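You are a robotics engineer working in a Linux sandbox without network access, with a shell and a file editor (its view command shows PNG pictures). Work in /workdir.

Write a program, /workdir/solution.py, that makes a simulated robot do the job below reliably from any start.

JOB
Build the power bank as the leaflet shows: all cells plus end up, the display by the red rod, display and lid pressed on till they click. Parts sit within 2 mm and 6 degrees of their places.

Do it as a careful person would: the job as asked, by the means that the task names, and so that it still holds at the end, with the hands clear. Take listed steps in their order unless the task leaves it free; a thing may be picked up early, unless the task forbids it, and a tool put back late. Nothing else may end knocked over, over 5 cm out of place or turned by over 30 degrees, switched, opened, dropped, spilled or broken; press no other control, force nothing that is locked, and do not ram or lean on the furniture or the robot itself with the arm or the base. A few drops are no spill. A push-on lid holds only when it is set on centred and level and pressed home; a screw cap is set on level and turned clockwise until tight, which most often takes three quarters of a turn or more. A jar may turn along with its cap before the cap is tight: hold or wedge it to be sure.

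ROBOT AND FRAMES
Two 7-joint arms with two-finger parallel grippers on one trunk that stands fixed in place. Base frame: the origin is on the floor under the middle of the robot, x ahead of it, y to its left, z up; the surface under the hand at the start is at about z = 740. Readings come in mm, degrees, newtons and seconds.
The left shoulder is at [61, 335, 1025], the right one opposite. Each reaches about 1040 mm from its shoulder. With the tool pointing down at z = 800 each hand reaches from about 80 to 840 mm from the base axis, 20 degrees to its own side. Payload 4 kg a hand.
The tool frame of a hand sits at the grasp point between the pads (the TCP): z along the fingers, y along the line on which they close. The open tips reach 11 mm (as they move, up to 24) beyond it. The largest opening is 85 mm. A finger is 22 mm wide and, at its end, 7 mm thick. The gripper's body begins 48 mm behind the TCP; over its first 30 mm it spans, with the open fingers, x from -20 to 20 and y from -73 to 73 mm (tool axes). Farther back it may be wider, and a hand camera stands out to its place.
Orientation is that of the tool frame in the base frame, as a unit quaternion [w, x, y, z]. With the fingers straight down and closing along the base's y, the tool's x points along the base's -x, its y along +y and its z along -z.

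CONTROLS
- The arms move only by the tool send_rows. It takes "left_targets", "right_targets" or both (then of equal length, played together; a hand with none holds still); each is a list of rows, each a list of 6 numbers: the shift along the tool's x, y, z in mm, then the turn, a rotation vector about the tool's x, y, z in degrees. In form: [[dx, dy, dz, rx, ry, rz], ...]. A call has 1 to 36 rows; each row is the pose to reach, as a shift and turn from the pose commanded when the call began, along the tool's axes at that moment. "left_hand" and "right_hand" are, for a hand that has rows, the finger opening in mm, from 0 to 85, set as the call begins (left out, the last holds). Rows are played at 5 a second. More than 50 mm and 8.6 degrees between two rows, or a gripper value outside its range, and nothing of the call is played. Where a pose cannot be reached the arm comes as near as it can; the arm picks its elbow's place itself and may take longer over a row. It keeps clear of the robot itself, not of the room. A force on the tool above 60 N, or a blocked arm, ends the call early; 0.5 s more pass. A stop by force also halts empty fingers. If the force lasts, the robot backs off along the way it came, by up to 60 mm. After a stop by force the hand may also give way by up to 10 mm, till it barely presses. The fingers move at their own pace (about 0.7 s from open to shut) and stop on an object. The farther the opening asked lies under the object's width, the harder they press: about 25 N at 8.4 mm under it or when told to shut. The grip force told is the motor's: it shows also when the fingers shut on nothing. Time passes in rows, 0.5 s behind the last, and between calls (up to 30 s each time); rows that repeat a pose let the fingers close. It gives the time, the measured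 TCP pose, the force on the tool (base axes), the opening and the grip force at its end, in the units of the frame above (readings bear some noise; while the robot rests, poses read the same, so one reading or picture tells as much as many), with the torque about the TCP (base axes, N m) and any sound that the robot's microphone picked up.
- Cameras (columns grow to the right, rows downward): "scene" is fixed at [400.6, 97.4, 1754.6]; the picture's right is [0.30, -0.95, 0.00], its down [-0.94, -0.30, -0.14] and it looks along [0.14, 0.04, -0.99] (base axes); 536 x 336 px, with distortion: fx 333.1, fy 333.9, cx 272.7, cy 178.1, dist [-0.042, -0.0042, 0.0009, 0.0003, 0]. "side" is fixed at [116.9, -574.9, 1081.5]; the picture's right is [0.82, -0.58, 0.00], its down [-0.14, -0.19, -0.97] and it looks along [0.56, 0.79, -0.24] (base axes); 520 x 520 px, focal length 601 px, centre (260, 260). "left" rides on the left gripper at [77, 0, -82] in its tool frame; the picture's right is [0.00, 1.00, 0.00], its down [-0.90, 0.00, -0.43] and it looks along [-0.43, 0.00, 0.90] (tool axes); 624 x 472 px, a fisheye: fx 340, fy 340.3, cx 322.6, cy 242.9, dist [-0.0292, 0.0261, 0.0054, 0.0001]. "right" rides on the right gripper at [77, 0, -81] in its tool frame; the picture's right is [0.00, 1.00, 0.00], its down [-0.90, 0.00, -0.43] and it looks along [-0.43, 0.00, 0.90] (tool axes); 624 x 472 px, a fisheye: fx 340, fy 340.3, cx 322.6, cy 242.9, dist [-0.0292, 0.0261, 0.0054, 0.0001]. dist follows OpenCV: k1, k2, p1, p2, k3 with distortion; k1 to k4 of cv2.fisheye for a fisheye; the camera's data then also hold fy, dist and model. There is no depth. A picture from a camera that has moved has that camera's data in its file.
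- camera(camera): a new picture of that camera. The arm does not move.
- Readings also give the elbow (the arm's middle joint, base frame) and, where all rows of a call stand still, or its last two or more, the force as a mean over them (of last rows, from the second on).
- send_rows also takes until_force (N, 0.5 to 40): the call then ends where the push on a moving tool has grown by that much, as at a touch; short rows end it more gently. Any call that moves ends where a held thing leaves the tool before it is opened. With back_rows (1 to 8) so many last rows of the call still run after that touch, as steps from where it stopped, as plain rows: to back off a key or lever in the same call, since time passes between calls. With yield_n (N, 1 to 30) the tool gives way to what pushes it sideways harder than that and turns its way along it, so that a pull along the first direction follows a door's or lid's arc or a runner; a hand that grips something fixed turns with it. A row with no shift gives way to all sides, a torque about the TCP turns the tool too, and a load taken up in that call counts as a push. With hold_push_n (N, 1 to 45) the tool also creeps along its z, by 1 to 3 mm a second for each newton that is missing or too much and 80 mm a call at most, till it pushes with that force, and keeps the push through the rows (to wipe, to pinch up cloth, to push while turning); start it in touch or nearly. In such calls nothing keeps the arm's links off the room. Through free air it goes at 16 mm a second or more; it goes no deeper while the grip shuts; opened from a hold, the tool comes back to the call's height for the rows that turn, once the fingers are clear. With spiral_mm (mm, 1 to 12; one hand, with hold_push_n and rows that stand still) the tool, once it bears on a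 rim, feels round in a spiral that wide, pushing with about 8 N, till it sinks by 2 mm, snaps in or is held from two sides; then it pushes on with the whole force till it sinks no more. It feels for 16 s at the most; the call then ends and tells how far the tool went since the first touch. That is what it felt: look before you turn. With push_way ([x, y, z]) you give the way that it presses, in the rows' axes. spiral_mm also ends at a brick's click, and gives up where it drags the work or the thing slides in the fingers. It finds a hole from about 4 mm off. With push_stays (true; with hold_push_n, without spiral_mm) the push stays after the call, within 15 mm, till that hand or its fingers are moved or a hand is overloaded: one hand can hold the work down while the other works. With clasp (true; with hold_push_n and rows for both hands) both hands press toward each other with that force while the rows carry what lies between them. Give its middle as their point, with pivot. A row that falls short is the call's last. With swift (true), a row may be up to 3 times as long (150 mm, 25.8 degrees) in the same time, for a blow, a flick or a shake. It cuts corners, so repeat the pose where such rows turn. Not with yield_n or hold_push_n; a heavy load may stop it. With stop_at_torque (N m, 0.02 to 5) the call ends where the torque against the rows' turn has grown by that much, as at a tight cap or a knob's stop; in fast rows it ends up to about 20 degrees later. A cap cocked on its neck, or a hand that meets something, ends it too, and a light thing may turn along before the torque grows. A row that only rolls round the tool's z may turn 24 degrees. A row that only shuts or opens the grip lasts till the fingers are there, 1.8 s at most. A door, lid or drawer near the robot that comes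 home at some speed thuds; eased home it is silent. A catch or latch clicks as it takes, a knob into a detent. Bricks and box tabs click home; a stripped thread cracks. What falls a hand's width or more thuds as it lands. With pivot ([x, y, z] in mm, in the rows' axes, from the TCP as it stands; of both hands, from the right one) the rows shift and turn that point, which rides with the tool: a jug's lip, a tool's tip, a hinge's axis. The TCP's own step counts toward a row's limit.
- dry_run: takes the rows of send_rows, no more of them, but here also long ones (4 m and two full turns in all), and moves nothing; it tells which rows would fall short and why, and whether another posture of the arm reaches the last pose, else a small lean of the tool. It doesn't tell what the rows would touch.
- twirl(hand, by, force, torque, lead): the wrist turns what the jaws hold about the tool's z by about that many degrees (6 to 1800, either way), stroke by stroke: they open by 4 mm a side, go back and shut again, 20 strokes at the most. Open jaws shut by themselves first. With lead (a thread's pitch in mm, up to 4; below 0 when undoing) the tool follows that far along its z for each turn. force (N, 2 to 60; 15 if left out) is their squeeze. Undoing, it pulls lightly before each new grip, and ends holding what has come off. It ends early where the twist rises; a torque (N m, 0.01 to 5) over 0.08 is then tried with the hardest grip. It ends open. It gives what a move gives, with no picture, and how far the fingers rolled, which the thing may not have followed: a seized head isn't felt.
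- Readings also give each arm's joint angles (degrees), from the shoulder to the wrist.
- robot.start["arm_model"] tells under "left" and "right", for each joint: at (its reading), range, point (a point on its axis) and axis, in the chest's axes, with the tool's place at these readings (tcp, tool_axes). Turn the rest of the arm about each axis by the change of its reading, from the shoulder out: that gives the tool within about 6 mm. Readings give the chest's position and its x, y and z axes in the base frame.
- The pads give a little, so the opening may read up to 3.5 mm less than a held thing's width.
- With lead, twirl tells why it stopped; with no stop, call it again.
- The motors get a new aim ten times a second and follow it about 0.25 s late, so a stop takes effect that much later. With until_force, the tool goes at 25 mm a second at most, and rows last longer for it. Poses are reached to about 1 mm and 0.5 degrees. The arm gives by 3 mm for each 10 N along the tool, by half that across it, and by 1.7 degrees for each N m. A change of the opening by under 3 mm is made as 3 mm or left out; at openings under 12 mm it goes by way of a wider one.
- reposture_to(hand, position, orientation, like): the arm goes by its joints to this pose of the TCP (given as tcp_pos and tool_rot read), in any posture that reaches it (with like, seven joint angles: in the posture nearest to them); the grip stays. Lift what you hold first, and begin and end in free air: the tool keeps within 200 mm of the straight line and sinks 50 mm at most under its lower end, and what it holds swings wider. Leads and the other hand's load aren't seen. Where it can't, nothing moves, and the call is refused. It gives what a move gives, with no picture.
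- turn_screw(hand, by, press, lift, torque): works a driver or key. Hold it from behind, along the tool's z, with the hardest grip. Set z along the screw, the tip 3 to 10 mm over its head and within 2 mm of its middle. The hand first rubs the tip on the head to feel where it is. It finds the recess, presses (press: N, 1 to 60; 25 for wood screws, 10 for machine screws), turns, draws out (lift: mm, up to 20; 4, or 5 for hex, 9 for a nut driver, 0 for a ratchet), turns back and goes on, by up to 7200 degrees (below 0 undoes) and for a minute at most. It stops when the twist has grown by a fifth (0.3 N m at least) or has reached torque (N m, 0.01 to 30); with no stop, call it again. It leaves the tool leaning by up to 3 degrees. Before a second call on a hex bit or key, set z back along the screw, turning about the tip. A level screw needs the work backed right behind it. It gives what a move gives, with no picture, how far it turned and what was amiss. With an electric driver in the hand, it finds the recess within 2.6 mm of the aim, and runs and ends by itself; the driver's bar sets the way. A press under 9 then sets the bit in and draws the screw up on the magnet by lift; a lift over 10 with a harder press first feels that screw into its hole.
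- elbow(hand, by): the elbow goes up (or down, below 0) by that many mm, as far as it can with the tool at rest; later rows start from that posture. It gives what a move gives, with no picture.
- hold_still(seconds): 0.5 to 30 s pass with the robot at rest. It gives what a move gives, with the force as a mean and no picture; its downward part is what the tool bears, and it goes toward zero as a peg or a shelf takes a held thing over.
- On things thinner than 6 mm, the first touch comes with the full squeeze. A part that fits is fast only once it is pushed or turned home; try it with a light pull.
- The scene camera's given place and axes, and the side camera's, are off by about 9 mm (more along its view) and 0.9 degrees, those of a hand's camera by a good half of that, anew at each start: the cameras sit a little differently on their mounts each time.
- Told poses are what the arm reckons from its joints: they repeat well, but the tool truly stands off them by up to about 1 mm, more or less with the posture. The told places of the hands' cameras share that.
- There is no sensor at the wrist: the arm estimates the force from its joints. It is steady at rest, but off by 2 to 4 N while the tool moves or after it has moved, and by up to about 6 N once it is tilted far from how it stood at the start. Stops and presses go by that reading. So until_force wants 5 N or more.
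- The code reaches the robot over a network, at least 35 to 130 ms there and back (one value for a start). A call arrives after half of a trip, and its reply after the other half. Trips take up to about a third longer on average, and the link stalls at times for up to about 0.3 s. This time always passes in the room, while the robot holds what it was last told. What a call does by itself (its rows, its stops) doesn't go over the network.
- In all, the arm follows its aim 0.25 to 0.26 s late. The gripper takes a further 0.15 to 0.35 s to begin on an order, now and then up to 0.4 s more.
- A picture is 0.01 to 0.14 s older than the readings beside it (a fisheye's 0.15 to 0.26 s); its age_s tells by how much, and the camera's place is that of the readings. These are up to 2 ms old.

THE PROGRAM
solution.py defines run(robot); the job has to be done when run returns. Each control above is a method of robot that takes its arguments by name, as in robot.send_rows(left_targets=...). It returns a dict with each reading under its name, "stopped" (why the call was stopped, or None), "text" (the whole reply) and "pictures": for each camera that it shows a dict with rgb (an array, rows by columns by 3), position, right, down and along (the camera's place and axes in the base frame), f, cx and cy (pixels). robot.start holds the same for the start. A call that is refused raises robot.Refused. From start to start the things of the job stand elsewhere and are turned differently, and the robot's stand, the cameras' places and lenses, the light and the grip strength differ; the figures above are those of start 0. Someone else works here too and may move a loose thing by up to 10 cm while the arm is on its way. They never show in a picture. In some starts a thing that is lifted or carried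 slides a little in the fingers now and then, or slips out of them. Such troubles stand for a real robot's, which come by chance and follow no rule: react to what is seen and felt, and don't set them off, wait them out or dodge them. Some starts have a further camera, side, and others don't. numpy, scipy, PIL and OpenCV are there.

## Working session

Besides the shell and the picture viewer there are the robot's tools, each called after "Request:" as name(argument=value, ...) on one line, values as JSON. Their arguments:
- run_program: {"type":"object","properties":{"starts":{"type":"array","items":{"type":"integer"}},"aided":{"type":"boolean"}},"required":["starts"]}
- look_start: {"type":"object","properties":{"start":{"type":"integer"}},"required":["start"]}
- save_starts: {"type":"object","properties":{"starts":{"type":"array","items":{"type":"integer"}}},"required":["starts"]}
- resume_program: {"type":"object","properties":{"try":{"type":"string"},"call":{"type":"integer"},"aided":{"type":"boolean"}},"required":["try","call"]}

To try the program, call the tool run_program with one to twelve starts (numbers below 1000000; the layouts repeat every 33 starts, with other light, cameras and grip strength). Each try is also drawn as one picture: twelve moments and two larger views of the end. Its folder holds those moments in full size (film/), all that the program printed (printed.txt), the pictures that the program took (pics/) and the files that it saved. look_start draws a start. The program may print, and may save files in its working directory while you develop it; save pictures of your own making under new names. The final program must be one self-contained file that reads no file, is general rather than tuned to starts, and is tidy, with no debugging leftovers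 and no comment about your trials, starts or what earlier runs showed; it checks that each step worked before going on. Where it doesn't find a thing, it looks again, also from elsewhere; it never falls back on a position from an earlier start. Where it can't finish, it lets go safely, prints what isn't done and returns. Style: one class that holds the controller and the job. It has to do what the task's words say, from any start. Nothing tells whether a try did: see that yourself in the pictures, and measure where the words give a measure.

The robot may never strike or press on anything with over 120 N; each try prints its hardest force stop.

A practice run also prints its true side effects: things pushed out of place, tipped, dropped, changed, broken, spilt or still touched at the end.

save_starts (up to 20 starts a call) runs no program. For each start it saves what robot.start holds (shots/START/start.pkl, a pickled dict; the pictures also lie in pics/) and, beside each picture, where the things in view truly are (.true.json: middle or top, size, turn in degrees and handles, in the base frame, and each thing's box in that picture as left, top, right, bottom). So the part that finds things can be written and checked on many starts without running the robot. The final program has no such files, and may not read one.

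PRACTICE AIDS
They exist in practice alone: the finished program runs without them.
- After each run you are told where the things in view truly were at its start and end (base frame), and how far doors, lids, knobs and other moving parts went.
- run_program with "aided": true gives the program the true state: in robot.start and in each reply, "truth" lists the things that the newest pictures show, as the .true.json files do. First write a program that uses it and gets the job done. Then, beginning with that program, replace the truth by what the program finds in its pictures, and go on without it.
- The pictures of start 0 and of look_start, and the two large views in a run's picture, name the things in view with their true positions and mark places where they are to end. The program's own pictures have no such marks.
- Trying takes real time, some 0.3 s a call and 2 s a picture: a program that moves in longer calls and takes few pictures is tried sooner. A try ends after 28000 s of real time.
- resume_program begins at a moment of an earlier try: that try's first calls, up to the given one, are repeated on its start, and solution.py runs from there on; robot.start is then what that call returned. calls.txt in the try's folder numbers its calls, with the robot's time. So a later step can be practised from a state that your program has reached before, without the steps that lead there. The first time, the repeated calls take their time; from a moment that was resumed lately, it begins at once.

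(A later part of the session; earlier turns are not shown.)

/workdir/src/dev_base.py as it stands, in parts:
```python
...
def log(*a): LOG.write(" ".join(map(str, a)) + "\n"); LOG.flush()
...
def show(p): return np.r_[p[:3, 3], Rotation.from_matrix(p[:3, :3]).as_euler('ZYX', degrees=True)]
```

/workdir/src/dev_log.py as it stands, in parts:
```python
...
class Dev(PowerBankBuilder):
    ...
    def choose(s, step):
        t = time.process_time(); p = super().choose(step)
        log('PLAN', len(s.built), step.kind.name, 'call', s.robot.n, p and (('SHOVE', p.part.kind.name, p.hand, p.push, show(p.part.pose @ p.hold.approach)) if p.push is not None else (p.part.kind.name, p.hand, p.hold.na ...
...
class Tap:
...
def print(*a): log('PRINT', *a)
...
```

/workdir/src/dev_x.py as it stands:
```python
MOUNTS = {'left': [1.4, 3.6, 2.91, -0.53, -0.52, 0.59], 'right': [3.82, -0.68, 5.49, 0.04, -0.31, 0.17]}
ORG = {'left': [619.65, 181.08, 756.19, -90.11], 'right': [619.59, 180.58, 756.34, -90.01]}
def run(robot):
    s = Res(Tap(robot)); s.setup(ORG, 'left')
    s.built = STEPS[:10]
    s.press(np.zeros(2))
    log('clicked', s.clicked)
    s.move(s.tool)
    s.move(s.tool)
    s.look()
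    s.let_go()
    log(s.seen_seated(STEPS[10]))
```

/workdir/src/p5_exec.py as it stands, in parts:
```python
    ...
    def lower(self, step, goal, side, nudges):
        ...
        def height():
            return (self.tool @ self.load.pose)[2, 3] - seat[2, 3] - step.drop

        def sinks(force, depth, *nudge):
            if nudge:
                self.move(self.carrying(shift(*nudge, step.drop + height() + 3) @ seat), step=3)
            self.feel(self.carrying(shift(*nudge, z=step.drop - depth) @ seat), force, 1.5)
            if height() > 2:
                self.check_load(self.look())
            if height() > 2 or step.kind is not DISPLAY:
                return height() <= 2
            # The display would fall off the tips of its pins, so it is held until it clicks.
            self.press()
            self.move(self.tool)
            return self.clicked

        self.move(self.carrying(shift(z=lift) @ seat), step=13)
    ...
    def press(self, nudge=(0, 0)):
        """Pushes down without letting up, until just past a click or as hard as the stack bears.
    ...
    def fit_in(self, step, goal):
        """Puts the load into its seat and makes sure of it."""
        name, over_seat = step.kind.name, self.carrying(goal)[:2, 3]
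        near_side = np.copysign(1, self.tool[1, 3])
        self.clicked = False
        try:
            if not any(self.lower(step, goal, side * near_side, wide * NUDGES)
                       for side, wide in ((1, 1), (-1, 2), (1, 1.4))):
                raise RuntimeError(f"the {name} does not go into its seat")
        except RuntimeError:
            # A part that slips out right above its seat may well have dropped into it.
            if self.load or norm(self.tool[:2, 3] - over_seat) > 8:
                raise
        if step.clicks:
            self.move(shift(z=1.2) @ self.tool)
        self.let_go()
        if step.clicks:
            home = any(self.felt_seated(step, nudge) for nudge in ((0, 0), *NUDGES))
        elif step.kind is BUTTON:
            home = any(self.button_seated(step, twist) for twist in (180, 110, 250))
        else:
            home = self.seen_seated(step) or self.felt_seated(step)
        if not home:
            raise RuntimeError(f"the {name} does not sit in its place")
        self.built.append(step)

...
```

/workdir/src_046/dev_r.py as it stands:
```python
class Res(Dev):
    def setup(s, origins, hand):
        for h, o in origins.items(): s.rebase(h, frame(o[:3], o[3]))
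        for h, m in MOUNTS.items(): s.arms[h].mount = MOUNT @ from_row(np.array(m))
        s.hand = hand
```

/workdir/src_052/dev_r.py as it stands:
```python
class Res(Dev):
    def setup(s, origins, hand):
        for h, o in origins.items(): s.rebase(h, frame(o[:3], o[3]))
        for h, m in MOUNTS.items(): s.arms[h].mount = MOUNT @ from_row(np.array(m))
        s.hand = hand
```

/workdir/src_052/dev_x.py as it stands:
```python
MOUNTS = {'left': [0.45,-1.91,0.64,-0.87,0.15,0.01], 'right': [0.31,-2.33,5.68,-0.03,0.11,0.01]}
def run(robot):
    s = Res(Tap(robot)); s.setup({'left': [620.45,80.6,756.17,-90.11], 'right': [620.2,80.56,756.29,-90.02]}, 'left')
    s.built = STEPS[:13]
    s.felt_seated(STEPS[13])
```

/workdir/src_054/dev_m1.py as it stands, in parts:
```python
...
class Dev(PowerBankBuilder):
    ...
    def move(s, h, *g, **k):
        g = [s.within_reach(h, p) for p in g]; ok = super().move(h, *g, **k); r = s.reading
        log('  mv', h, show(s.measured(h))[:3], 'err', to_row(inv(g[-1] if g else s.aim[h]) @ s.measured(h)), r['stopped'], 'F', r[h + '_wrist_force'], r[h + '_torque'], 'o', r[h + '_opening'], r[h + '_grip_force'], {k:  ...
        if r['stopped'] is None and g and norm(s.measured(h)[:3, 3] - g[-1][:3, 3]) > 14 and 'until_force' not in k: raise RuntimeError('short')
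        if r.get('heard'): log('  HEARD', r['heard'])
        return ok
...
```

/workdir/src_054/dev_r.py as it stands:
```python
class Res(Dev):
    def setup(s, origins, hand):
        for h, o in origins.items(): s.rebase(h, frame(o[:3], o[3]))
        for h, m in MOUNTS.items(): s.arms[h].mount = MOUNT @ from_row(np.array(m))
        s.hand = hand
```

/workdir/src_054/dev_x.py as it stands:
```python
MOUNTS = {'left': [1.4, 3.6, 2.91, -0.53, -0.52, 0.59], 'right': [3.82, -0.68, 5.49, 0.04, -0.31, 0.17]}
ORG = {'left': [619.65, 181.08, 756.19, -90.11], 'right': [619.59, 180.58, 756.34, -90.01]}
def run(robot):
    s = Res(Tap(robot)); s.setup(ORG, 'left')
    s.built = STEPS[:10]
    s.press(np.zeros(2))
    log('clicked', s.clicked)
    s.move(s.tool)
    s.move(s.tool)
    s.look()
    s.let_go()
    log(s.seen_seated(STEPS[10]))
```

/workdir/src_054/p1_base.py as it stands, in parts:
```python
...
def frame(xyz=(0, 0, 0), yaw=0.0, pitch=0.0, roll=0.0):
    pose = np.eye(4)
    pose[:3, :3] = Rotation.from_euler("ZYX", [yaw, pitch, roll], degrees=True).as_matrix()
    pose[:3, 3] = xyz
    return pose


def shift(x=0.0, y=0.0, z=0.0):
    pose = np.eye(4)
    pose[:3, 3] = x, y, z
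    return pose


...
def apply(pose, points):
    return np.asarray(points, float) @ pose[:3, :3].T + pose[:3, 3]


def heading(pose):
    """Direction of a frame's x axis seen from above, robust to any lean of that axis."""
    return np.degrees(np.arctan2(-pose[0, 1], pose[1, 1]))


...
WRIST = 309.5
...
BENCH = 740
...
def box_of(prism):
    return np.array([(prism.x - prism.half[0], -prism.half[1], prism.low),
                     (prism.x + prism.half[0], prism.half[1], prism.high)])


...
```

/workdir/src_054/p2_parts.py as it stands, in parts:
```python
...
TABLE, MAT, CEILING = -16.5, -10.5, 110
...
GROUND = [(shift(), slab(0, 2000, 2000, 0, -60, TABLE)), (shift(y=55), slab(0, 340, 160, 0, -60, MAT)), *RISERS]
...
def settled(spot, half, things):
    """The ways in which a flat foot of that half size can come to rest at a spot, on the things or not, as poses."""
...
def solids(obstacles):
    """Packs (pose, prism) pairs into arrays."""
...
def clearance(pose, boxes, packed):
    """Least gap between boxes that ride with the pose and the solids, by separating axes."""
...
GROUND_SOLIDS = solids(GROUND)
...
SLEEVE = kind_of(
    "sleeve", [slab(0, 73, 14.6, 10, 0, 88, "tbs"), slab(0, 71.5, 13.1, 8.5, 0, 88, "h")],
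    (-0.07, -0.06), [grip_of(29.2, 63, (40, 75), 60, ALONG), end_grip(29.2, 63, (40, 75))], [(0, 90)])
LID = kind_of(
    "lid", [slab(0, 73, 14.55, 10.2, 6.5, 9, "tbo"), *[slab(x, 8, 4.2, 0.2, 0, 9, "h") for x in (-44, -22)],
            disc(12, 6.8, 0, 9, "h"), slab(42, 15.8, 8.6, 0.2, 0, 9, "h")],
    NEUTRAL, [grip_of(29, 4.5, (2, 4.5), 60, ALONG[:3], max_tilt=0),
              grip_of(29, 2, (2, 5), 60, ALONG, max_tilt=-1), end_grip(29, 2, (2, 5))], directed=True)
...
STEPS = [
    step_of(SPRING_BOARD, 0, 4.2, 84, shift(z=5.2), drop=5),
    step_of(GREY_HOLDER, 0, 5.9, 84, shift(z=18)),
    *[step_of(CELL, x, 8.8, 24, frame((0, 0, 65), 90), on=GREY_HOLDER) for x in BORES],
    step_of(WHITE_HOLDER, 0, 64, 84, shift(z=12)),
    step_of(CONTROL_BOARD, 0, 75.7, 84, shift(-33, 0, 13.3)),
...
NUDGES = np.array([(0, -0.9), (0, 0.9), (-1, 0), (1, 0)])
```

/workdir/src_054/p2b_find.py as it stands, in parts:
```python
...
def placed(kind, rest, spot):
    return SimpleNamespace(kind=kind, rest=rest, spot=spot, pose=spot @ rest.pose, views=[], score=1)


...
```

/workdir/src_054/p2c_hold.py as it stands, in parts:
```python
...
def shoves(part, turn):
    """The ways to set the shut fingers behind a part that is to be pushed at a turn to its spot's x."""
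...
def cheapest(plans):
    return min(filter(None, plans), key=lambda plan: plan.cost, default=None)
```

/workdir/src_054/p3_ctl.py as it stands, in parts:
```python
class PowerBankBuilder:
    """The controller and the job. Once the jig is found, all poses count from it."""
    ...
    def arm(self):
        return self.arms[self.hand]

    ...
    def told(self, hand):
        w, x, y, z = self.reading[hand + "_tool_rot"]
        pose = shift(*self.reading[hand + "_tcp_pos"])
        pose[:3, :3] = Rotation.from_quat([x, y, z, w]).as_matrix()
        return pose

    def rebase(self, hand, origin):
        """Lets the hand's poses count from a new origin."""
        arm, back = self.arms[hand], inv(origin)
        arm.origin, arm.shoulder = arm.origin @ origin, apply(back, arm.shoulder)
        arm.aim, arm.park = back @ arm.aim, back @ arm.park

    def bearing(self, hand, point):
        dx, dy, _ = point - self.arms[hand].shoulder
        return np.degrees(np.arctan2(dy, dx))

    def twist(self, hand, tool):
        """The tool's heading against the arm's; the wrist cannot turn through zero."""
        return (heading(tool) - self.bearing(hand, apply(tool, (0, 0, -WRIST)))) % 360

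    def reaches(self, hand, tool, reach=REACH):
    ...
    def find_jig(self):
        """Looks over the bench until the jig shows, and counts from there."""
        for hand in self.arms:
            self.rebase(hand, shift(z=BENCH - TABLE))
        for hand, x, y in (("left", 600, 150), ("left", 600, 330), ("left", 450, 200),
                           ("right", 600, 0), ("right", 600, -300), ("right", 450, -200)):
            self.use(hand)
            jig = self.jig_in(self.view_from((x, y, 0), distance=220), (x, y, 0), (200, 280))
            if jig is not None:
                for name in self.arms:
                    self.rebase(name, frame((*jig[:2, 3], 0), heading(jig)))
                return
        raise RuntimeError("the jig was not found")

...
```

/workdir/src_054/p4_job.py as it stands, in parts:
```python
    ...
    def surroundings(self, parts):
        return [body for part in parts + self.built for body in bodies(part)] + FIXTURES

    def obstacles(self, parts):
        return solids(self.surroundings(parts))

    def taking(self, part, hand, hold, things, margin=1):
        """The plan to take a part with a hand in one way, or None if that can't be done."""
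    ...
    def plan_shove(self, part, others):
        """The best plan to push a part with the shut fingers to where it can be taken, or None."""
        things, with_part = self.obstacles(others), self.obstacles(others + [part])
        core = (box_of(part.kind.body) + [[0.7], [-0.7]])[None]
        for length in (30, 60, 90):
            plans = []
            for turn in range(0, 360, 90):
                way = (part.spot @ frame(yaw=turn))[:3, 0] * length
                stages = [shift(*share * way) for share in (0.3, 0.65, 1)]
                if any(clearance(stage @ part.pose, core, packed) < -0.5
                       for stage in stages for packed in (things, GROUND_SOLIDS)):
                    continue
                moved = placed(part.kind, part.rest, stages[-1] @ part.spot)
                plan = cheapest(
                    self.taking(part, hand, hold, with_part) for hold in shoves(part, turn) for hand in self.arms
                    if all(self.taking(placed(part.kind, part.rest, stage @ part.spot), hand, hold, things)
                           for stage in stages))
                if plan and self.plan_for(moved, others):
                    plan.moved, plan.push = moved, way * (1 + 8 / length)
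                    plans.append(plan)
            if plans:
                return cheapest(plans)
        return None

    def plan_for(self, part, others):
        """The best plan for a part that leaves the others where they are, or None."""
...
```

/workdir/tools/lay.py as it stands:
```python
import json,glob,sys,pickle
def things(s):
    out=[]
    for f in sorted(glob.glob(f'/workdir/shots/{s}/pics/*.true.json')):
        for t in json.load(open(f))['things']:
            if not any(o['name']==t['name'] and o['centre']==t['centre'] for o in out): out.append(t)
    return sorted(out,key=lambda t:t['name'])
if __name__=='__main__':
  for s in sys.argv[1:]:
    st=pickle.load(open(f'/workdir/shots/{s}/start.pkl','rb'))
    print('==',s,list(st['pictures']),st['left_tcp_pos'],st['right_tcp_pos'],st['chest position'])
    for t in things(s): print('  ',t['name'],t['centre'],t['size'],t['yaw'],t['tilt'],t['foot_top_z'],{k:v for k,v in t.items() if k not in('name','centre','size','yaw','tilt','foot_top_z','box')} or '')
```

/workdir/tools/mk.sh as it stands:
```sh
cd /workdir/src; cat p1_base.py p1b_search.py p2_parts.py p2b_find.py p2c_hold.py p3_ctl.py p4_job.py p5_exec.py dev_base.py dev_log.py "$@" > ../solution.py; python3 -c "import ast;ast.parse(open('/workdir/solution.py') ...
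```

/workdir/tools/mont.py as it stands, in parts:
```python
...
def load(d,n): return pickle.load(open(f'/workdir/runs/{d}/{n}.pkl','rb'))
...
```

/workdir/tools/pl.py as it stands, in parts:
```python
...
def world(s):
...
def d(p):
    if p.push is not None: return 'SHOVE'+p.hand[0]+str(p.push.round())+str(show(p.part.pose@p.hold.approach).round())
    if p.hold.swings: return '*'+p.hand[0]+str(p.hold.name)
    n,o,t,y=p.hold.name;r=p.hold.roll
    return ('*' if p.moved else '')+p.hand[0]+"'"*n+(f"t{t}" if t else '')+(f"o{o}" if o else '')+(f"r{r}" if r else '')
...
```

View /tmp/a.png

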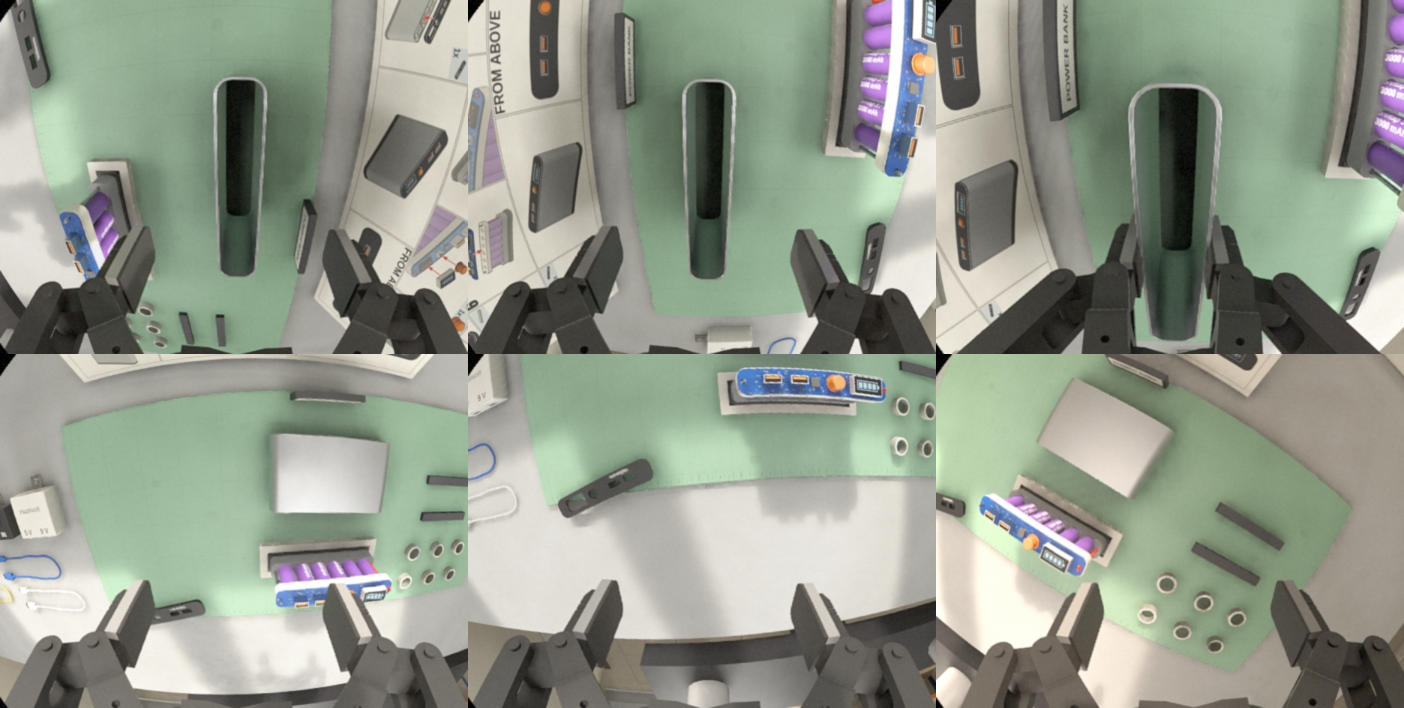

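```bash
cd /workdir/tools; export OMP_NUM_THREADS=1 OPENBLAS_NUM_THREADS=1; grep -A4 "^STOCK" ../runs/054_start500/log.txt | tail -18 | cut -c1-150; cat drop.py
```

```text
--
STOCK 14s
    lid True [-239.99  -94.77  -10.3  -165.03   -0.17   -0.01] sc 0.64 st 0.02 m 0.00
    sleeve False [  2.38  72.67   3.87 177.59   0.09  91.76] sc 0.68 st 0.05 m 1.49
PLAN 12 sleeve call 526 None 0s
PRINT Setback: there is no way to take the sleeve
--
STOCK 24s
    lid True [-240.04  -94.67  -10.48 -164.98   -0.1    -0.05] sc 0.63 st 0.02 m 1.12
    sleeve False [ 40.01  71.01   3.66 177.6    0.02  91.75] sc 0.45 st 0.05 m 1.06
PLAN 12 sleeve call 554 None 0s
PRINT Setback: there is no way to take the sleeve
--
STOCK 25s
    lid True [-239.69  -94.62  -10.52 -164.98   -0.01   -0.02] sc 0.66 st 0.02 m 1.16
    sleeve False [  2.54  72.7    3.74 177.57   0.15  91.18] sc 0.64 st 0.06 m 1.06
PLAN 12 sleeve call 582 None 0s
PRINT Setback: there is no way to take the sleeve
from pl import *
# planner on random landings: drop.py KIND REST N seed
kind=KINDS[sys.argv[1]];rest=kind.rests[int(sys.argv[2])];rng=np.random.default_rng(int(sys.argv[4]));n=0;fails=0
while n<int(sys.argv[3]):
    s=int(rng.integers(33));B=world(s);k=int(rng.choice([i for i,st in enumerate(STEPS) if st.kind is kind]))
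    for st in STEPS[:k]:
        c=[p for p in B.loose if p.kind is st.kind];B.loose=without(B.loose,c[rng.integers(len(c))])
    B.built=STEPS[:k];c=[p for p in B.loose if p.kind is kind];p=c[rng.integers(len(c))];B.loose=without(B.loose,p)
    u=rng.random();xy=p.spot[:2,3]*u+np.array([0,40*rng.choice([-1,1])])*(1-u)+rng.normal(0,30,2);spot=frame((*xy,0),rng.uniform(0,360))
    if len(sys.argv)>5: spot=frame((rng.normal(0,25),rng.choice([-1,1])*rng.uniform(33,55),0),rng.choice([0,180])+rng.normal(0,5));xy=spot[:2,3]
    th=B.surroundings(B.loose);G=[g for g in settled(spot,rest.foot,th) if clearance(g@rest.pose,(box_of(kind.body)+[[.3],[-.3]])[None],solids(th+GROUND))>-.1]
    if not G: continue
    g=min(G,key=lambda g:g[2,3]);q=placed(kind,rest,g)
    if kind is CELL and lean(g)>.5: continue
    gap=clearance(q.pose,box_of(kind.body)[None],solids(th))
    if gap>20 or (len(sys.argv)>5 and lean(g)>1): continue
    B.loose=[o for o in B.loose if o.kind is not kind or np.hypot(*(o.spot[:2,3]-xy))<0]+[q] if kind is not CELL else B.loose+[q]
    n+=1;t0=time.time();pl=B.plan_for(q,without(B.loose,q))
    if not pl:
        B2=[o for o in B.loose if o.kind is not kind or o is q];old=B.loose;B.loose=B2;pl=B.choose(STEPS[k]);B.loose=old;tag='(later)'
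    else: tag=''
    fails+=not pl
    print(s,k,show(g).round(),'gap %.0f'%gap,tag,pl and (pl.part.kind.name,d(pl),round(pl.cost),pl.moved and pl.moved.rest.upright or ''),'%.0fs'%(time.time()-t0),flush=True)
print('fails',fails,n)
```

```bash
cd /workdir/tools; export OMP_NUM_THREADS=1 OPENBLAS_NUM_THREADS=1; cat > t500.py <<'E'
from pl import *
B=world(5);B.loose=[p for p in B.loose if p.kind is LID];B.built=STEPS[:12]
for P in ((2.38,72.67,3.87,177.59,0.09,91.76),(2.38,72.67,4.1,177.59,0,90)):
    pose=frame(P[:3],*P[3:]);rest=SLEEVE.rests[1];q=placed(SLEEVE,rest,pose@inv(rest.pose))
    print(show(q.spot),clearance(q.pose,(box_of(SLEEVE.body)+[[.7],[-.7]])[None],GROUND_SOLIDS))
    t0=time.time();p=B.plan_shove(q,B.loose);print(p and d(p),time.time()-t0)
E
python3 t500.py
```

```text
[  4.24 116.16 -12.07 177.59   0.09   1.76] -2.3182324742409044
None 0.005945920944213867
[  4.23 116.63 -10.5  177.59   0.     0.  ] 0.7000000000000028
None 0.5800530910491943
```

```bash
cd /workdir/tools; export OMP_NUM_THREADS=1 OPENBLAS_NUM_THREADS=1; cat > t500.py <<'E'
from pl import *
B=world(5);B.loose=[p for p in B.loose if p.kind is LID];B.built=STEPS[:12]
P=(2.38,72.67,4.1,177.59,0,90)
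pose=frame(P[:3],*P[3:]);rest=SLEEVE.rests[1];part=placed(SLEEVE,rest,pose@inv(rest.pose));others=B.loose
things, with_part = B.obstacles(others), B.obstacles(others + [part])
core = (box_of(part.kind.body) + [[0.7], [-0.7]])[None]
for length in (30,60,90,120,150):
  for turn in range(0,360,90):
    way = (part.spot @ frame(yaw=turn))[:3, 0] * length
    stages = [shift(*share * way) for share in (0.3, 0.65, 1)]
    c=min(clearance(stage @ part.pose, core, packed) for stage in stages for packed in (things, GROUND_SOLIDS))
    if c<-.5: print(length,way.round(),'blocked',round(c,1));continue
    moved = placed(part.kind, part.rest, stages[-1] @ part.spot)
    plan = cheapest(B.taking(part, hand, hold, with_part) for hold in shoves(part, turn) for hand in B.arms
        if all(B.taking(placed(part.kind, part.rest, stage @ part.spot), hand, hold, things) for stage in stages))
    on=B.plan_for(moved,others)
    print(length,way.round(),'push',bool(plan),'onward',on and d(on))
E
python3 t500.py
```

```text
30 [-30.   1.   0.] push True onward None
30 [ -1. -30.   0.] push False onward None
30 [30. -1.  0.] push True onward None
30 [ 1. 30. -0.] push True onward None
60 [-60.   3.   0.] push True onward None
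60 [ -3. -60.   0.] blocked -9.8
60 [60. -3.  0.] push True onward None
60 [ 3. 60. -0.] blocked -21.9
90 [-90.   4.   0.] push True onward None
90 [ -4. -90.   0.] blocked -14.0
90 [90. -4.  0.] blocked -1.7
90 [ 4. 90. -0.] blocked -28.5
120 [-120.    5.    0.] push True onward *l(50, 0, 0)
120 [  -5. -120.    0.] blocked -14.0
120 [120.  -5.   0.] blocked -6.3
120 [  5. 120.  -0.] blocked -38.2
150 [-150.    6.    0.] push True onward *l(50, 0, 0)
150 [  -6. -150.    0.] blocked -14.0
150 [150.  -6.   0.] blocked -6.3
150 [  6. 150.  -0.] blocked -43.9
```

```bash
cd /workdir; cat > /tmp/e4.py <<'E'
import sys; sys.path.insert(0,'/workdir/tools'); from ed import *
rep('''        for length in (30, 60, 90):
            plans = []
            for turn in range(0, 360, 90):
                way = (part.spot @ frame(yaw=turn))[:3, 0] * length
                stages = [shift(*share * way) for share in (0.3, 0.65, 1)]
                if any(clearance(stage @ part.pose, core, packed) < -0.5
                       for stage in stages for packed in (things, GROUND_SOLIDS)):
                    continue
''','''        limits = [(packed, min(clearance(part.pose, core, packed), 0) - 0.5) for packed in (things, GROUND_SOLIDS)]
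        for length in range(30, 181, 30):
            plans = []
            for turn in range(0, 360, 90):
                way = frame(yaw=heading(part.spot) + turn)[:3, 0] * length
                stages = [shift(*share * way) for share in np.linspace(0, 1, length // 15 + 1)[1:]]
                if any(clearance(stage @ part.pose, core, packed) < limit
                       for stage in stages for packed, limit in limits):
                    continue
''')
rep('''        """The tool's heading against the arm's; the wrist cannot turn through zero."""
        return (heading(tool) - self.bearing(hand, apply(tool, (0, 0, -WRIST)))) % 360
''','''        """The tool's heading against the arm's; the wrist cannot turn through its stop."""
        stop = 25 if hand == "right" else -25
        return (heading(tool) - self.bearing(hand, apply(tool, (0, 0, -WRIST))) - stop) % 360 + stop
''')
rep('''        for hand in self.arms:
            self.rebase(hand, shift(z=BENCH - TABLE))
''','''        for hand, arm in self.arms.items():
            self.rebase(hand, inv(arm.origin) @ shift(z=BENCH - TABLE))
''')
E
python3 /tmp/e4.py; cd tools; export OMP_NUM_THREADS=1 OPENBLAS_NUM_THREADS=1; cat > t_slv.py <<'E'
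from pl import *
rng=np.random.default_rng(int(sys.argv[1]));n=0;fails=0;rest=SLEEVE.rests[1]
while n<30:
    s=int(rng.integers(33));B=world(s);p=[p for p in B.loose if p.kind is SLEEVE][0];B.loose=[p for p in B.loose if p.kind is LID];B.built=STEPS[:12]
    u=rng.random()**2;side=rng.choice([-1,1,1]);xy=p.spot[:2,3]*u+np.array([0,110*side])*(1-u)+rng.normal(0,20,2)
    spot=frame((*xy,0),rng.choice([0,180])+rng.normal(0,10+60*u))
    th=B.surroundings(B.loose);G=[g for g in settled(spot,rest.foot,th) if clearance(g@rest.pose,(box_of(SLEEVE.body)+[[.3],[-.3]])[None],solids(th+GROUND))>-.1]
    if not G: continue
    g=min(G,key=lambda g:g[2,3])@frame((0,0,rng.normal(0,.7)),0,0,rng.normal(0,1));q=placed(SLEEVE,rest,g);B.loose.append(q)
    n+=1;t0=time.time();pl=B.choose(STEPS[12]);fails+=not pl
    if not pl or pl.push is not None: print(s,show(g).round(),pl and (pl.part.kind.name,d(pl)[:28]),'%.0fs'%(time.time()-t0),flush=True)
print('fails',fails,n)
E
(python3 t_slv.py 1 > /tmp/s1.txt & python3 t_slv.py 2 > /tmp/s2.txt; wait); cat /tmp/s1.txt /tmp/s2.txt
```

```text
14 [-11. 117. -11. -12.   0.   0.] ('sleeve', 'SHOVEl[-66.  14.   0.][  77.') 1s
9 [-16. 114. -11. -16.   0.   2.] ('sleeve', 'SHOVEl[-65.  19.   0.][  71.') 1s
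7 [ -26.  105.  -11. -179.    0.    1.] ('sleeve', 'SHOVEl[-98.  -1.  -0.][ 64. ') 1s
0 [ -8. 129. -10. -24.   0.   1.] ('sleeve', 'SHOVEl[-35.  16.   0.][  74.') 1s
11 [-34. 114. -12.  -7.   0.  -0.] ('sleeve', 'SHOVEl[-67.   8.   0.][ 56. ') 1s
16 [  -8.  139.  -10. -173.    0.   -1.] ('sleeve', 'SHOVEl[97. 13.  0.][ -97.  1') 1s
14 [  1.  92. -12.   1.   0.   0.] ('sleeve', 'SHOVEl[98.  2.  0.][ -89.   ') 1s
24 [ -18.   87.   -5. -152.   -5.   -0.] ('sleeve', 'SHOVEl[60. 32.  0.][-95.  46') 0s
22 [-12. 127. -11. 176.   0.  -1.] ('sleeve', 'SHOVEl[-98.   6.   0.][  77.') 1s
8 [-15. 123. -10.  -9.   0.   0.] ('sleeve', 'SHOVEl[-67.  10.   0.][  74.') 1s
13 [ 12.  75.  -4. 170.   5.  -1.] ('sleeve', 'SHOVEl[-67.  12.   0.][ 98. ') 0s
fails 0 30
7 [-110.   65.  -10.   56.    0.    0.] ('sleeve', 'SHOVEl[-38. -56.   0.][-53. ') 1s
22 [ -96.  123.   -9. -174.    0.   -1.] ('sleeve', 'SHOVEl[-38.  -4.  -0.][  -6.') 0s
5 [-170.   65.  -10.   62.    0.    2.] ('sleeve', 'SHOVEl[32. 60.  0.][-212.  -') 1s
27 [-22. 118.  -9. 154.   0.   0.] ('sleeve', 'SHOVEl[-34.  17.   0.][ 58. ') 0s
31 [-14. 128. -11.  -1.   0.  -0.] ('sleeve', 'SHOVEl[-98.   2.   0.][ 76. ') 1s
20 [ 20. 133. -11.  15.   0.   0.] ('sleeve', 'SHOVEl[66. 18.  0.][ -67.  1') 1s
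14 [-32. 111. -11. 167.   0.  -1.] ('sleeve', 'SHOVEl[-66.  15.   0.][  56.') 1s
8 [-15. 106. -10.  37.   0.  -0.] None 0s
1 [ 18.  91. -12.   4.   0.   1.] ('sleeve', 'SHOVEl[68.  4.  0.][ -71.   ') 1s
12 [-23. 108.  -9. -13.   0.  -0.] ('sleeve', 'SHOVEl[-66.  15.   0.][ 65. ') 1s
11 [-101.  113.  -10. -157.    0.   -0.] ('sleeve', 'SHOVEl[-63. -27.  -0.][ -18.') 1s
32 [ -48.  116.  -11. -175.    0.    1.] ('sleeve', 'SHOVEl[-68.  -6.  -0.][ 42. ') 1s
18 [-153.  129.  -11.   34.    0.   -1.] ('sleeve', 'SHOVEl[-31. -21.   0.][-79. ') 1s
6 [ 30. 125. -10. 177.   0.  -2.] ('sleeve', 'SHOVEl[-128.    6.    0.][ 1') 1s
fails 1 30
```

```bash
cd /workdir; n=$(grep -n "LOWER lid" runs/054_start508/log.txt | head -1 | cut -d: -f1); tail -n +$((n-4)) runs/054_start508/log.txt | cut -c1-140 | head -56; for d in runs/054_start*; do grep -B12 "LOWER display" $d/log.txt | grep "mv" | awk '{printf "%s ", $0; print ""}' | python3 -c "
import sys,re
L=[l for l in sys.stdin]
z=[(re.findall(r'\[(.*?)\]',l)[0].split()[2],re.findall(r'F \[(.*?)\]',l)[0].split(', ')[2],'S'*('snap' in l)) for l in L]
print(' '.join('/'.join(x) for x in z))"; done
```

```text
  HAND lid [ 0.08 -0.05 -0.12 -0.07 -0.09  0.  ] 
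    fit jig sc 0.89 n 49 pose [-0.07 -0.51 -0.02  0.05 -0.   -0.  ] d [-0.07 -0.51 -0.02 -0.   -0.    0.05]
    fit control board sc 0.61 n 68 pose [-0.61 -0.48 75.58  0.04 -0.04 -0.  ] d [-0.54  0.03 -0.1  -0.   -0.04 -0.01]
  mv l call 500 t 914 [  -0.49    0.24  111.01 -179.95] e [-0.36  0.74 -0.77] 6   F [-0.6, 0.2, 1.7] o 28.8  load [-0.22  0.27 83.15 -0.25 -
  LOWER lid (np.float64(-1.0),) True
  mv l call 501 t 915 [  -0.49    0.14  111.91 -179.95] e [-0.  -0.1  0.3]    F [-1.3, 0.5, 0.4] o 28.8  load [-0.22  0.09 84.05 -0.25 -0.06
  mv l call 502 t 916 [  -0.49    0.14  112.01 -179.95] e [-0.   -0.08  0.13]    F [-1.4, 0.5, 0.5] o 39.2  load None
  mv l call 504 t 918 [  -0.59    0.84  163.11 -179.95] e [ 0.11  0.66 -0.88]    F [0.3, 1.0, 0.9] o 39.2  load None
  mv l call 506 t 926 [ -6.49   0.33 134.71   0.05] e [ 0.51 -0.33 -0.49]    F [-0.7, -0.5, 1.0] o 0.0  load None
  mv l call 507 t 927 [ -6.69   0.03 119.71   0.05] e [ 0.31 -0.03  0.51] 9   F [-1.9, -1.3, 0.5] o 0.0  load None
  mv l call 508 t 930 [ -6.69   0.63 116.71   0.05] e [  0.31  -0.63 -16.49] 8 STOP  F [-0.9, -1.4, 1.8] o 0.0  load None
  mv l call 509 t 931 [ -6.69   0.13 116.61   0.04] e [ 0.06  0.37 -1.9 ] 15   F [-0.6, -0.7, 3.7] o 0.0  load None
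  mv l call 510 t 932 [ -6.59   0.13 116.51   0.04] e [ 0.22  0.24 -3.8 ] 15   F [-0.3, -0.3, 6.3] o 0.0  load None
  mv l call 511 t 933 [ -6.59   0.33 116.41   0.04] e [ 0.28 -0.09 -5.7 ] 15   F [-0.6, -0.7, 9.2] o 0.0  load None
  mv l call 512 t 934 [ -6.59   0.63 116.31   0.04] e [ 0.34 -0.52 -7.6 ] 15   F [-1.1, -0.6, 12.0] o 0.0  load None
  mv l call 513 t 935 [ -6.59   1.03 116.31   0.04] e [ 0.4  -1.05 -9.6 ] 15   F [-1.9, -0.4, 14.7] o 0.0  load None
  mv l call 514 t 936 [ -6.49   0.93 116.21   0.2 ] e [  0.56  -1.08 -11.5 ] 15   F [-1.6, -0.2, 17.4] o 0.0  load None
  mv l call 515 t 938 [ -6.5    1.23 115.91   0.2 ] e [  0.62  -1.51 -13.2 ] 15   F [-2.5, 0.3, 20.2] o 0.0  load None
  mv l call 516 t 939 [ -6.4    1.43 115.81   0.04] e [  0.78  -1.85 -15.1 ] 15   F [-3.1, -0.2, 23.0] o 0.0  load None
  mv l call 517 t 940 [ -6.4    1.93 115.71   0.04] e [  0.84  -2.48 -17.  ] 15   F [-4.9, 0.4, 25.9] o 0.0  load None
  FELT lid False
  mv l call 520 t 944 [ -7.49   0.03 119.91   0.05] e [-0.49 -0.03  0.31] 9   F [-1.7, -1.3, -0.3] o 0.0  load None
  mv l call 521 t 946 [ -7.39   0.53 116.41   0.05] e [ -0.39  -0.53 -16.19] 8 STOP  F [-2.5, -1.2, 1.9] o 0.0  load None
  mv l call 522 t 947 [ -7.49   0.23 116.31   0.05] e [-0.04  0.05 -1.9 ] 15   F [-1.0, -0.7, 4.2] o 0.0  load None
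  mv l call 523 t 948 [ -7.39   0.43 116.21   0.05] e [ 0.11 -0.4  -3.8 ] 15   F [-1.9, -0.1, 6.9] o 0.0  load None
  mv l call 524 t 950 [ -7.29   0.53 116.11   0.04] e [ 0.27 -0.75 -5.7 ] 15   F [-2.4, 0.2, 9.8] o 0.0  load None
  mv l call 525 t 951 [ -7.29   0.83 116.01   0.04] e [ 0.33 -1.29 -7.6 ] 15   F [-3.2, 0.5, 12.5] o 0.0  load None
  mv l call 526 t 952 [ -7.29   0.63 116.01   0.04] e [ 0.38 -1.34 -9.6 ] 15   F [-2.7, -0.1, 14.8] o 0.0  load None
  mv l call 527 t 953 [ -7.29   0.83 115.91   0.04] e [  0.44  -1.79 -11.51] 15   F [-3.6, 0.2, 17.5] o 0.0  load None
  mv l call 528 t 954 [ -7.49   0.93 115.81   0.04] e [  0.3   -2.14 -13.41] 15   F [-4.6, 0.8, 20.4] o 0.0  load None
  mv l call 529 t 955 [ -7.49   1.13 115.71   0.04] e [  0.35  -2.59 -15.31] 15   F [-5.5, 1.1, 23.3] o 0.0  load None
  mv l call 530 t 956 [ -7.49   0.93 115.71   0.04] e [  0.41  -2.64 -17.31] 15   F [-5.0, 1.1, 24.7] o 0.0  load None
  FELT lid False
  mv l call 533 t 960 [ -6.69  -0.07 120.21   0.05] e [0.31 0.07 0.01] 9   F [-0.2, 0.7, 0.6] o 0.0  load None
  mv l call 534 t 963 [ -6.79   0.23 116.51   0.05] e [  0.21  -0.23 -16.29] 8 STOP  F [-1.2, 1.5, 1.5] o 0.0  load None
  mv l call 535 t 964 [ -6.69   0.33 116.31   0.05] e [ 0.16 -0.1  -1.8 ] 15   F [-1.3, 1.8, 3.8] o 0.0  load None
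  mv l call 536 t 965 [ -6.69   0.63 116.21   0.04] e [ 0.22 -0.41 -3.7 ] 15   F [-2.0, 2.0, 6.4] o 0.0  load None
  mv l call 537 t 966 [ -6.69   0.53 116.11   0.04] e [ 0.28 -0.31 -5.6 ] 15   F [-2.7, 1.2, 9.1] o 0.0  load None
  mv l call 538 t 968 [ -6.79   0.63 116.01   0.04] e [ 0.24 -0.42 -7.5 ] 15   F [-3.0, 1.4, 11.5] o 0.0  load None
  mv l call 539 t 969 [ -7.09   0.93 115.81  -0.12] e [-0.   -0.72 -9.3 ] 15   F [-3.9, 1.8, 14.3] o 0.0  load None
  mv l call 540 t 970 [ -6.9    1.73 115.71  -0.12] e [  0.26  -1.53 -11.2 ] 15   F [-4.2, 2.0, 16.5] o 0.0  load None
  mv l call 541 t 971 [ -7.09   1.03 114.81   0.04] e [  0.11  -0.83 -12.3 ] 15   F [-5.1, 3.1, 17.6] o 0.0 snap load None
  mv l call 542 t 972 [ -7.     1.93 114.91   0.04] e [  0.27  -1.74 -14.4 ] 15   F [-4.8, 3.6, 21.0] o 0.0  load None
  FELT lid True
  mv l call 544 t 977 [-340.57 -290.53  242.01   89.7 ] e [ 0.   -1.55  1.3 ]    F [0.7, 1.6, -1.9] o 0.0  load None
109.18/3.7/ 109.08/6.4/ 108.88/9.0/ 108.78/10.0/ 108.68/11.9/ 107.98/13.5/S 107.98/15.7/ 108.48/1.6/
111.32/2.7/ 111.22/3.9/ 111.02/7.0/ 110.92/8.0/ 110.82/10.3/ 110.72/12.6/ 110.12/14.5/ 109.32/15.0/S 109.22/17.0/ 110.02/2.0/
109.98/1.2/ 109.78/4.3/ 109.68/7.0/ 109.58/9.7/ 109.48/12.6/ 109.38/15.8/ 108.28/16.7/S 108.18/18.2/ 108.58/3.3/
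109.76/6.3/ 109.76/7.6/ 109.66/8.8/ 109.66/9.3/ 109.56/11.7/ 109.46/14.4/ 109.46/17.2/ 108.56/19.0/S 108.46/21.6/ 108.96/3.3/
109.36/4.4/ 109.26/5.4/ 109.16/8.0/ 109.06/10.9/ 109.06/14.0/ 108.96/16.6/ 108.06/18.8/S 107.96/22.1/ 108.46/1.5/

108.45/1.5/ 108.35/4.0/ 108.25/6.9/ 108.15/9.9/ 107.95/12.3/ 107.75/14.0/ 106.85/14.9/S 105.95/17.5/ 106.65/1.2/
109.1/2.3/ 108.9/5.5/ 108.8/8.6/ 108.7/11.2/ 108.6/14.5/ 108.7/15.9/ 107.6/18.5/S 107.5/20.0/ 108./2.3/
109.55/2.5/ 109.35/4.2/ 109.15/6.9/ 109.05/7.9/ 108.85/10.6/ 108.65/13.3/ 107.85/14.8/S 107.75/16.9/ 108.35/1.7/
109.4/3.1/ 109.2/6.3/ 109./9.3/ 108.9/12.2/ 108.8/15.0/ 107.8/16.6/S 107.8/19.2/ 108.3/2.8/
111.19/4.8/ 111.19/7.1/ 111.09/8.3/ 110.99/11.0/ 110.99/13.5/ 111.09/15.5/ 109.89/15.8/S 109.79/18.5/ 110.59/1.9/
109.67/1.7/ 109.47/4.5/ 109.37/7.2/ 109.27/9.6/ 109.17/12.1/ 109.07/14.4/ 109.07/17.7/ 108.07/18.8/S 107.97/21.0/ 108.47/1.4/
```

```bash
cd /workdir; cat > /tmp/e5.py <<'E'
import sys; sys.path.insert(0,'/workdir/tools'); from ed import *
rep('''            # The display would fall off the tips of its pins, so it is held until it clicks.
            self.press()
            self.move(self.tool)
            return self.clicked
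''','''            # The display would fall off the tips of its pins, so it is held until it clicks or the grip gives way.
            self.press()
            self.move(self.tool)
            return self.clicked or height() < -2
''')
rep('''for nudge in ((0, 0), *NUDGES))''','''for nudge in ((0, 0), *NUDGES, *2 * NUDGES))''')
E
python3 /tmp/e5.py; cat > tools/mkx.py <<'E'
import re,sys
run,hand,body=sys.argv[1],sys.argv[2],sys.argv[3]
O={};M={}
for l in open(f'/workdir/runs/{run}/log.txt'):
    if l.startswith('CAL'):
        a,b=re.findall(r'\[(.*?)\]',l);h=l.split()[1];O[h]=list(map(float,a.split()))[:4];M[h]=list(map(float,b.split()))
open('/workdir/src/dev_x.py','w').write(f"MOUNTS = {M}\ndef run(robot):\n    s = Res(Tap(robot)); s.setup({O}, '{hand}')\n"+''.join('    '+l+'\n' for l in body.split(';')))
E
python3 tools/mkx.py 054_start500 left "s.built = STEPS[:12];all(s.complete(step) for step in STEPS[12:]);s.travel(s.arm.park)"; cat src/dev_x.py; bash tools/mk.sh dev_r.py dev_x.py
```

```text
MOUNTS = {'left': [0.91, -0.19, -1.16, -0.15, 0.18, -0.78], 'right': [-3.76, -0.82, -1.95, -0.47, -0.33, 0.59]}
def run(robot):
    s = Res(Tap(robot)); s.setup({'left': [620.29, 179.98, 756.62, -90.3], 'right': [619.31, 180.45, 755.97, -89.9]}, 'left')
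    s.built = STEPS[:12]
    all(s.complete(step) for step in STEPS[12:])
    s.travel(s.arm.park)
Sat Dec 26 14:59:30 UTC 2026
```

Request:
resume_program(try="054_start500", call=501)

```text
start 500: the program ran to its end; ended at 1253 s after 169 calls; force stops 0; side effects: none; picture: runs/056_start500/film.png
truly, at the start (base frame, mm): green spring board middle [730.0, -35.0, 755.0], turned -90.0 degrees; tall grey cell holder middle [690.0, 395.0, 755.0], turned -90.0 degrees; purple cell middle [505.0, 10.0, 772.0], turned -25.0 degrees; purple cell middle [560.0, -35.0, 778.0], turned -90.0 degrees; purple cell middle [581.0, -156.0, 778.0], turned 157.0 degrees; purple cell middle [615.0, 20.0, 778.0], turned -90.0 degrees; purple cell middle [615.0, -35.0, 778.0], turned -90.0 degrees; purple cell middle [615.0, -90.0, 778.0], turned -90.0 degrees; white cell holder middle [623.0, 449.0, 752.0], turned 89.0 degrees; blue control board middle [703.0, -179.0, 751.0], turned -42.0 degrees; orange button middle [739.0, 156.0, 751.0], turned 5.0 degrees; aluminium sleeve middle [736.0, 381.0, 790.0], turned -96.0 degrees; charge display middle [783.0, -65.0, 750.0], turned -90.0 degrees; black port lid middle [526.0, 420.0, 750.0], turned 105.0 degrees; black end cap middle [620.0, 180.0, 795.0], turned -90.0 degrees; green job board middle [675.0, 180.0, 759.0], turned -90.0 degrees
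truly, at the end (base frame, mm): green spring board middle [621.0, 180.0, 763.0], turned -90.0 degrees; tall grey cell holder middle [621.0, 180.0, 771.0], turned -90.0 degrees; purple cell middle [621.0, 148.0, 798.0], turned -116.0 degrees; purple cell middle [620.0, 232.0, 798.0], turned -15.0 degrees; purple cell middle [621.0, 128.0, 798.0], turned -128.0 degrees; purple cell middle [621.0, 191.0, 798.0], turned 60.0 degrees; purple cell middle [621.0, 170.0, 798.0], turned 59.0 degrees; purple cell middle [620.0, 211.0, 798.0], turned 60.0 degrees; white cell holder middle [620.0, 180.0, 827.0], turned 90.0 degrees; blue control board middle [620.0, 180.0, 839.0], turned -90.0 degrees; orange button middle [620.0, 168.0, 844.0], turned -128.0 degrees; aluminium sleeve middle [621.0, 180.0, 801.0], turned -90.0 degrees; charge display middle [620.0, 138.0, 842.0], turned -90.0 degrees; black port lid middle [620.0, 180.0, 843.0], turned -90.0 degrees; white usb lead middle [537.0, 653.0, 742.0]; black end cap middle [620.0, 180.0, 795.0], turned -90.0 degrees
```

```bash
cd /workdir/tools; cat > t_tw.py <<'E'
from lib import *
T=[]
for f in glob.glob('/workdir/shots/*/start.pkl'):
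    st=pickle.load(open(f,'rb'));B=PowerBankBuilder(SimpleNamespace(start=st))
    T.append([B.twist(h,B.told(h)) for h in B.arms]+[*st['left_tcp_pos'],*st['right_tcp_pos']])
print(np.min(T,0),np.max(T,0),sep='\n')
E
python3 t_tw.py; cd ..; bash tools/mk.sh; cp -r src src_057
```

```text
[   1.88  334.71  423.     89.6   988.4   416.6  -352.    990.6 ]
[  32.22  362.33  544.6   319.5  1089.8   536.2  -124.   1095.7 ]
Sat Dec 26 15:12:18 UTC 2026
```

```bash
cd /workdir; ls; wc -l src/p*.py; cat tools/mk.sh; cat tools/b.sh; diff -q src src_057
```

```text
pics
runs
shots
solution.py
src
src_036
src_046
src_052
src_054
src_057
start0
tools
view
  276 src/p1_base.py
   70 src/p1b_search.py
  191 src/p2_parts.py
  186 src/p2b_find.py
   79 src/p2c_hold.py
  315 src/p3_ctl.py
  136 src/p4_job.py
  353 src/p5_exec.py
 1606 total
cd /workdir/src; cat p1_base.py p1b_search.py p2_parts.py p2b_find.py p2c_hold.py p3_ctl.py p4_job.py p5_exec.py dev_base.py dev_log.py "$@" > ../solution.py; python3 -c "import ast;ast.parse(open('/workdir/solution.py').read())"; date
# notable lines of a batch: b.sh 036
for d in /workdir/runs/$1_start*; do echo "== $(basename $d) plans $(grep -c ^PLAN $d/log.txt) detours $(grep -c detour $d/log.txt)"; grep -E "^(PRINT|  HIGH|TESTSLIP|PLAN.*SHOVE|Traceback|[A-Za-z]*Error)|LOWER.*False|SEATED.*False|FELT.*False|UNSEEN|REVIEW.*False|SHORT|thud|HEARD" $d/log.txt | sed 's/np.float64//;s/STOP stopped in row.*measured one//' | cut -c1-${2:-150} | uniq -c | head -${3:-14}; done
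```

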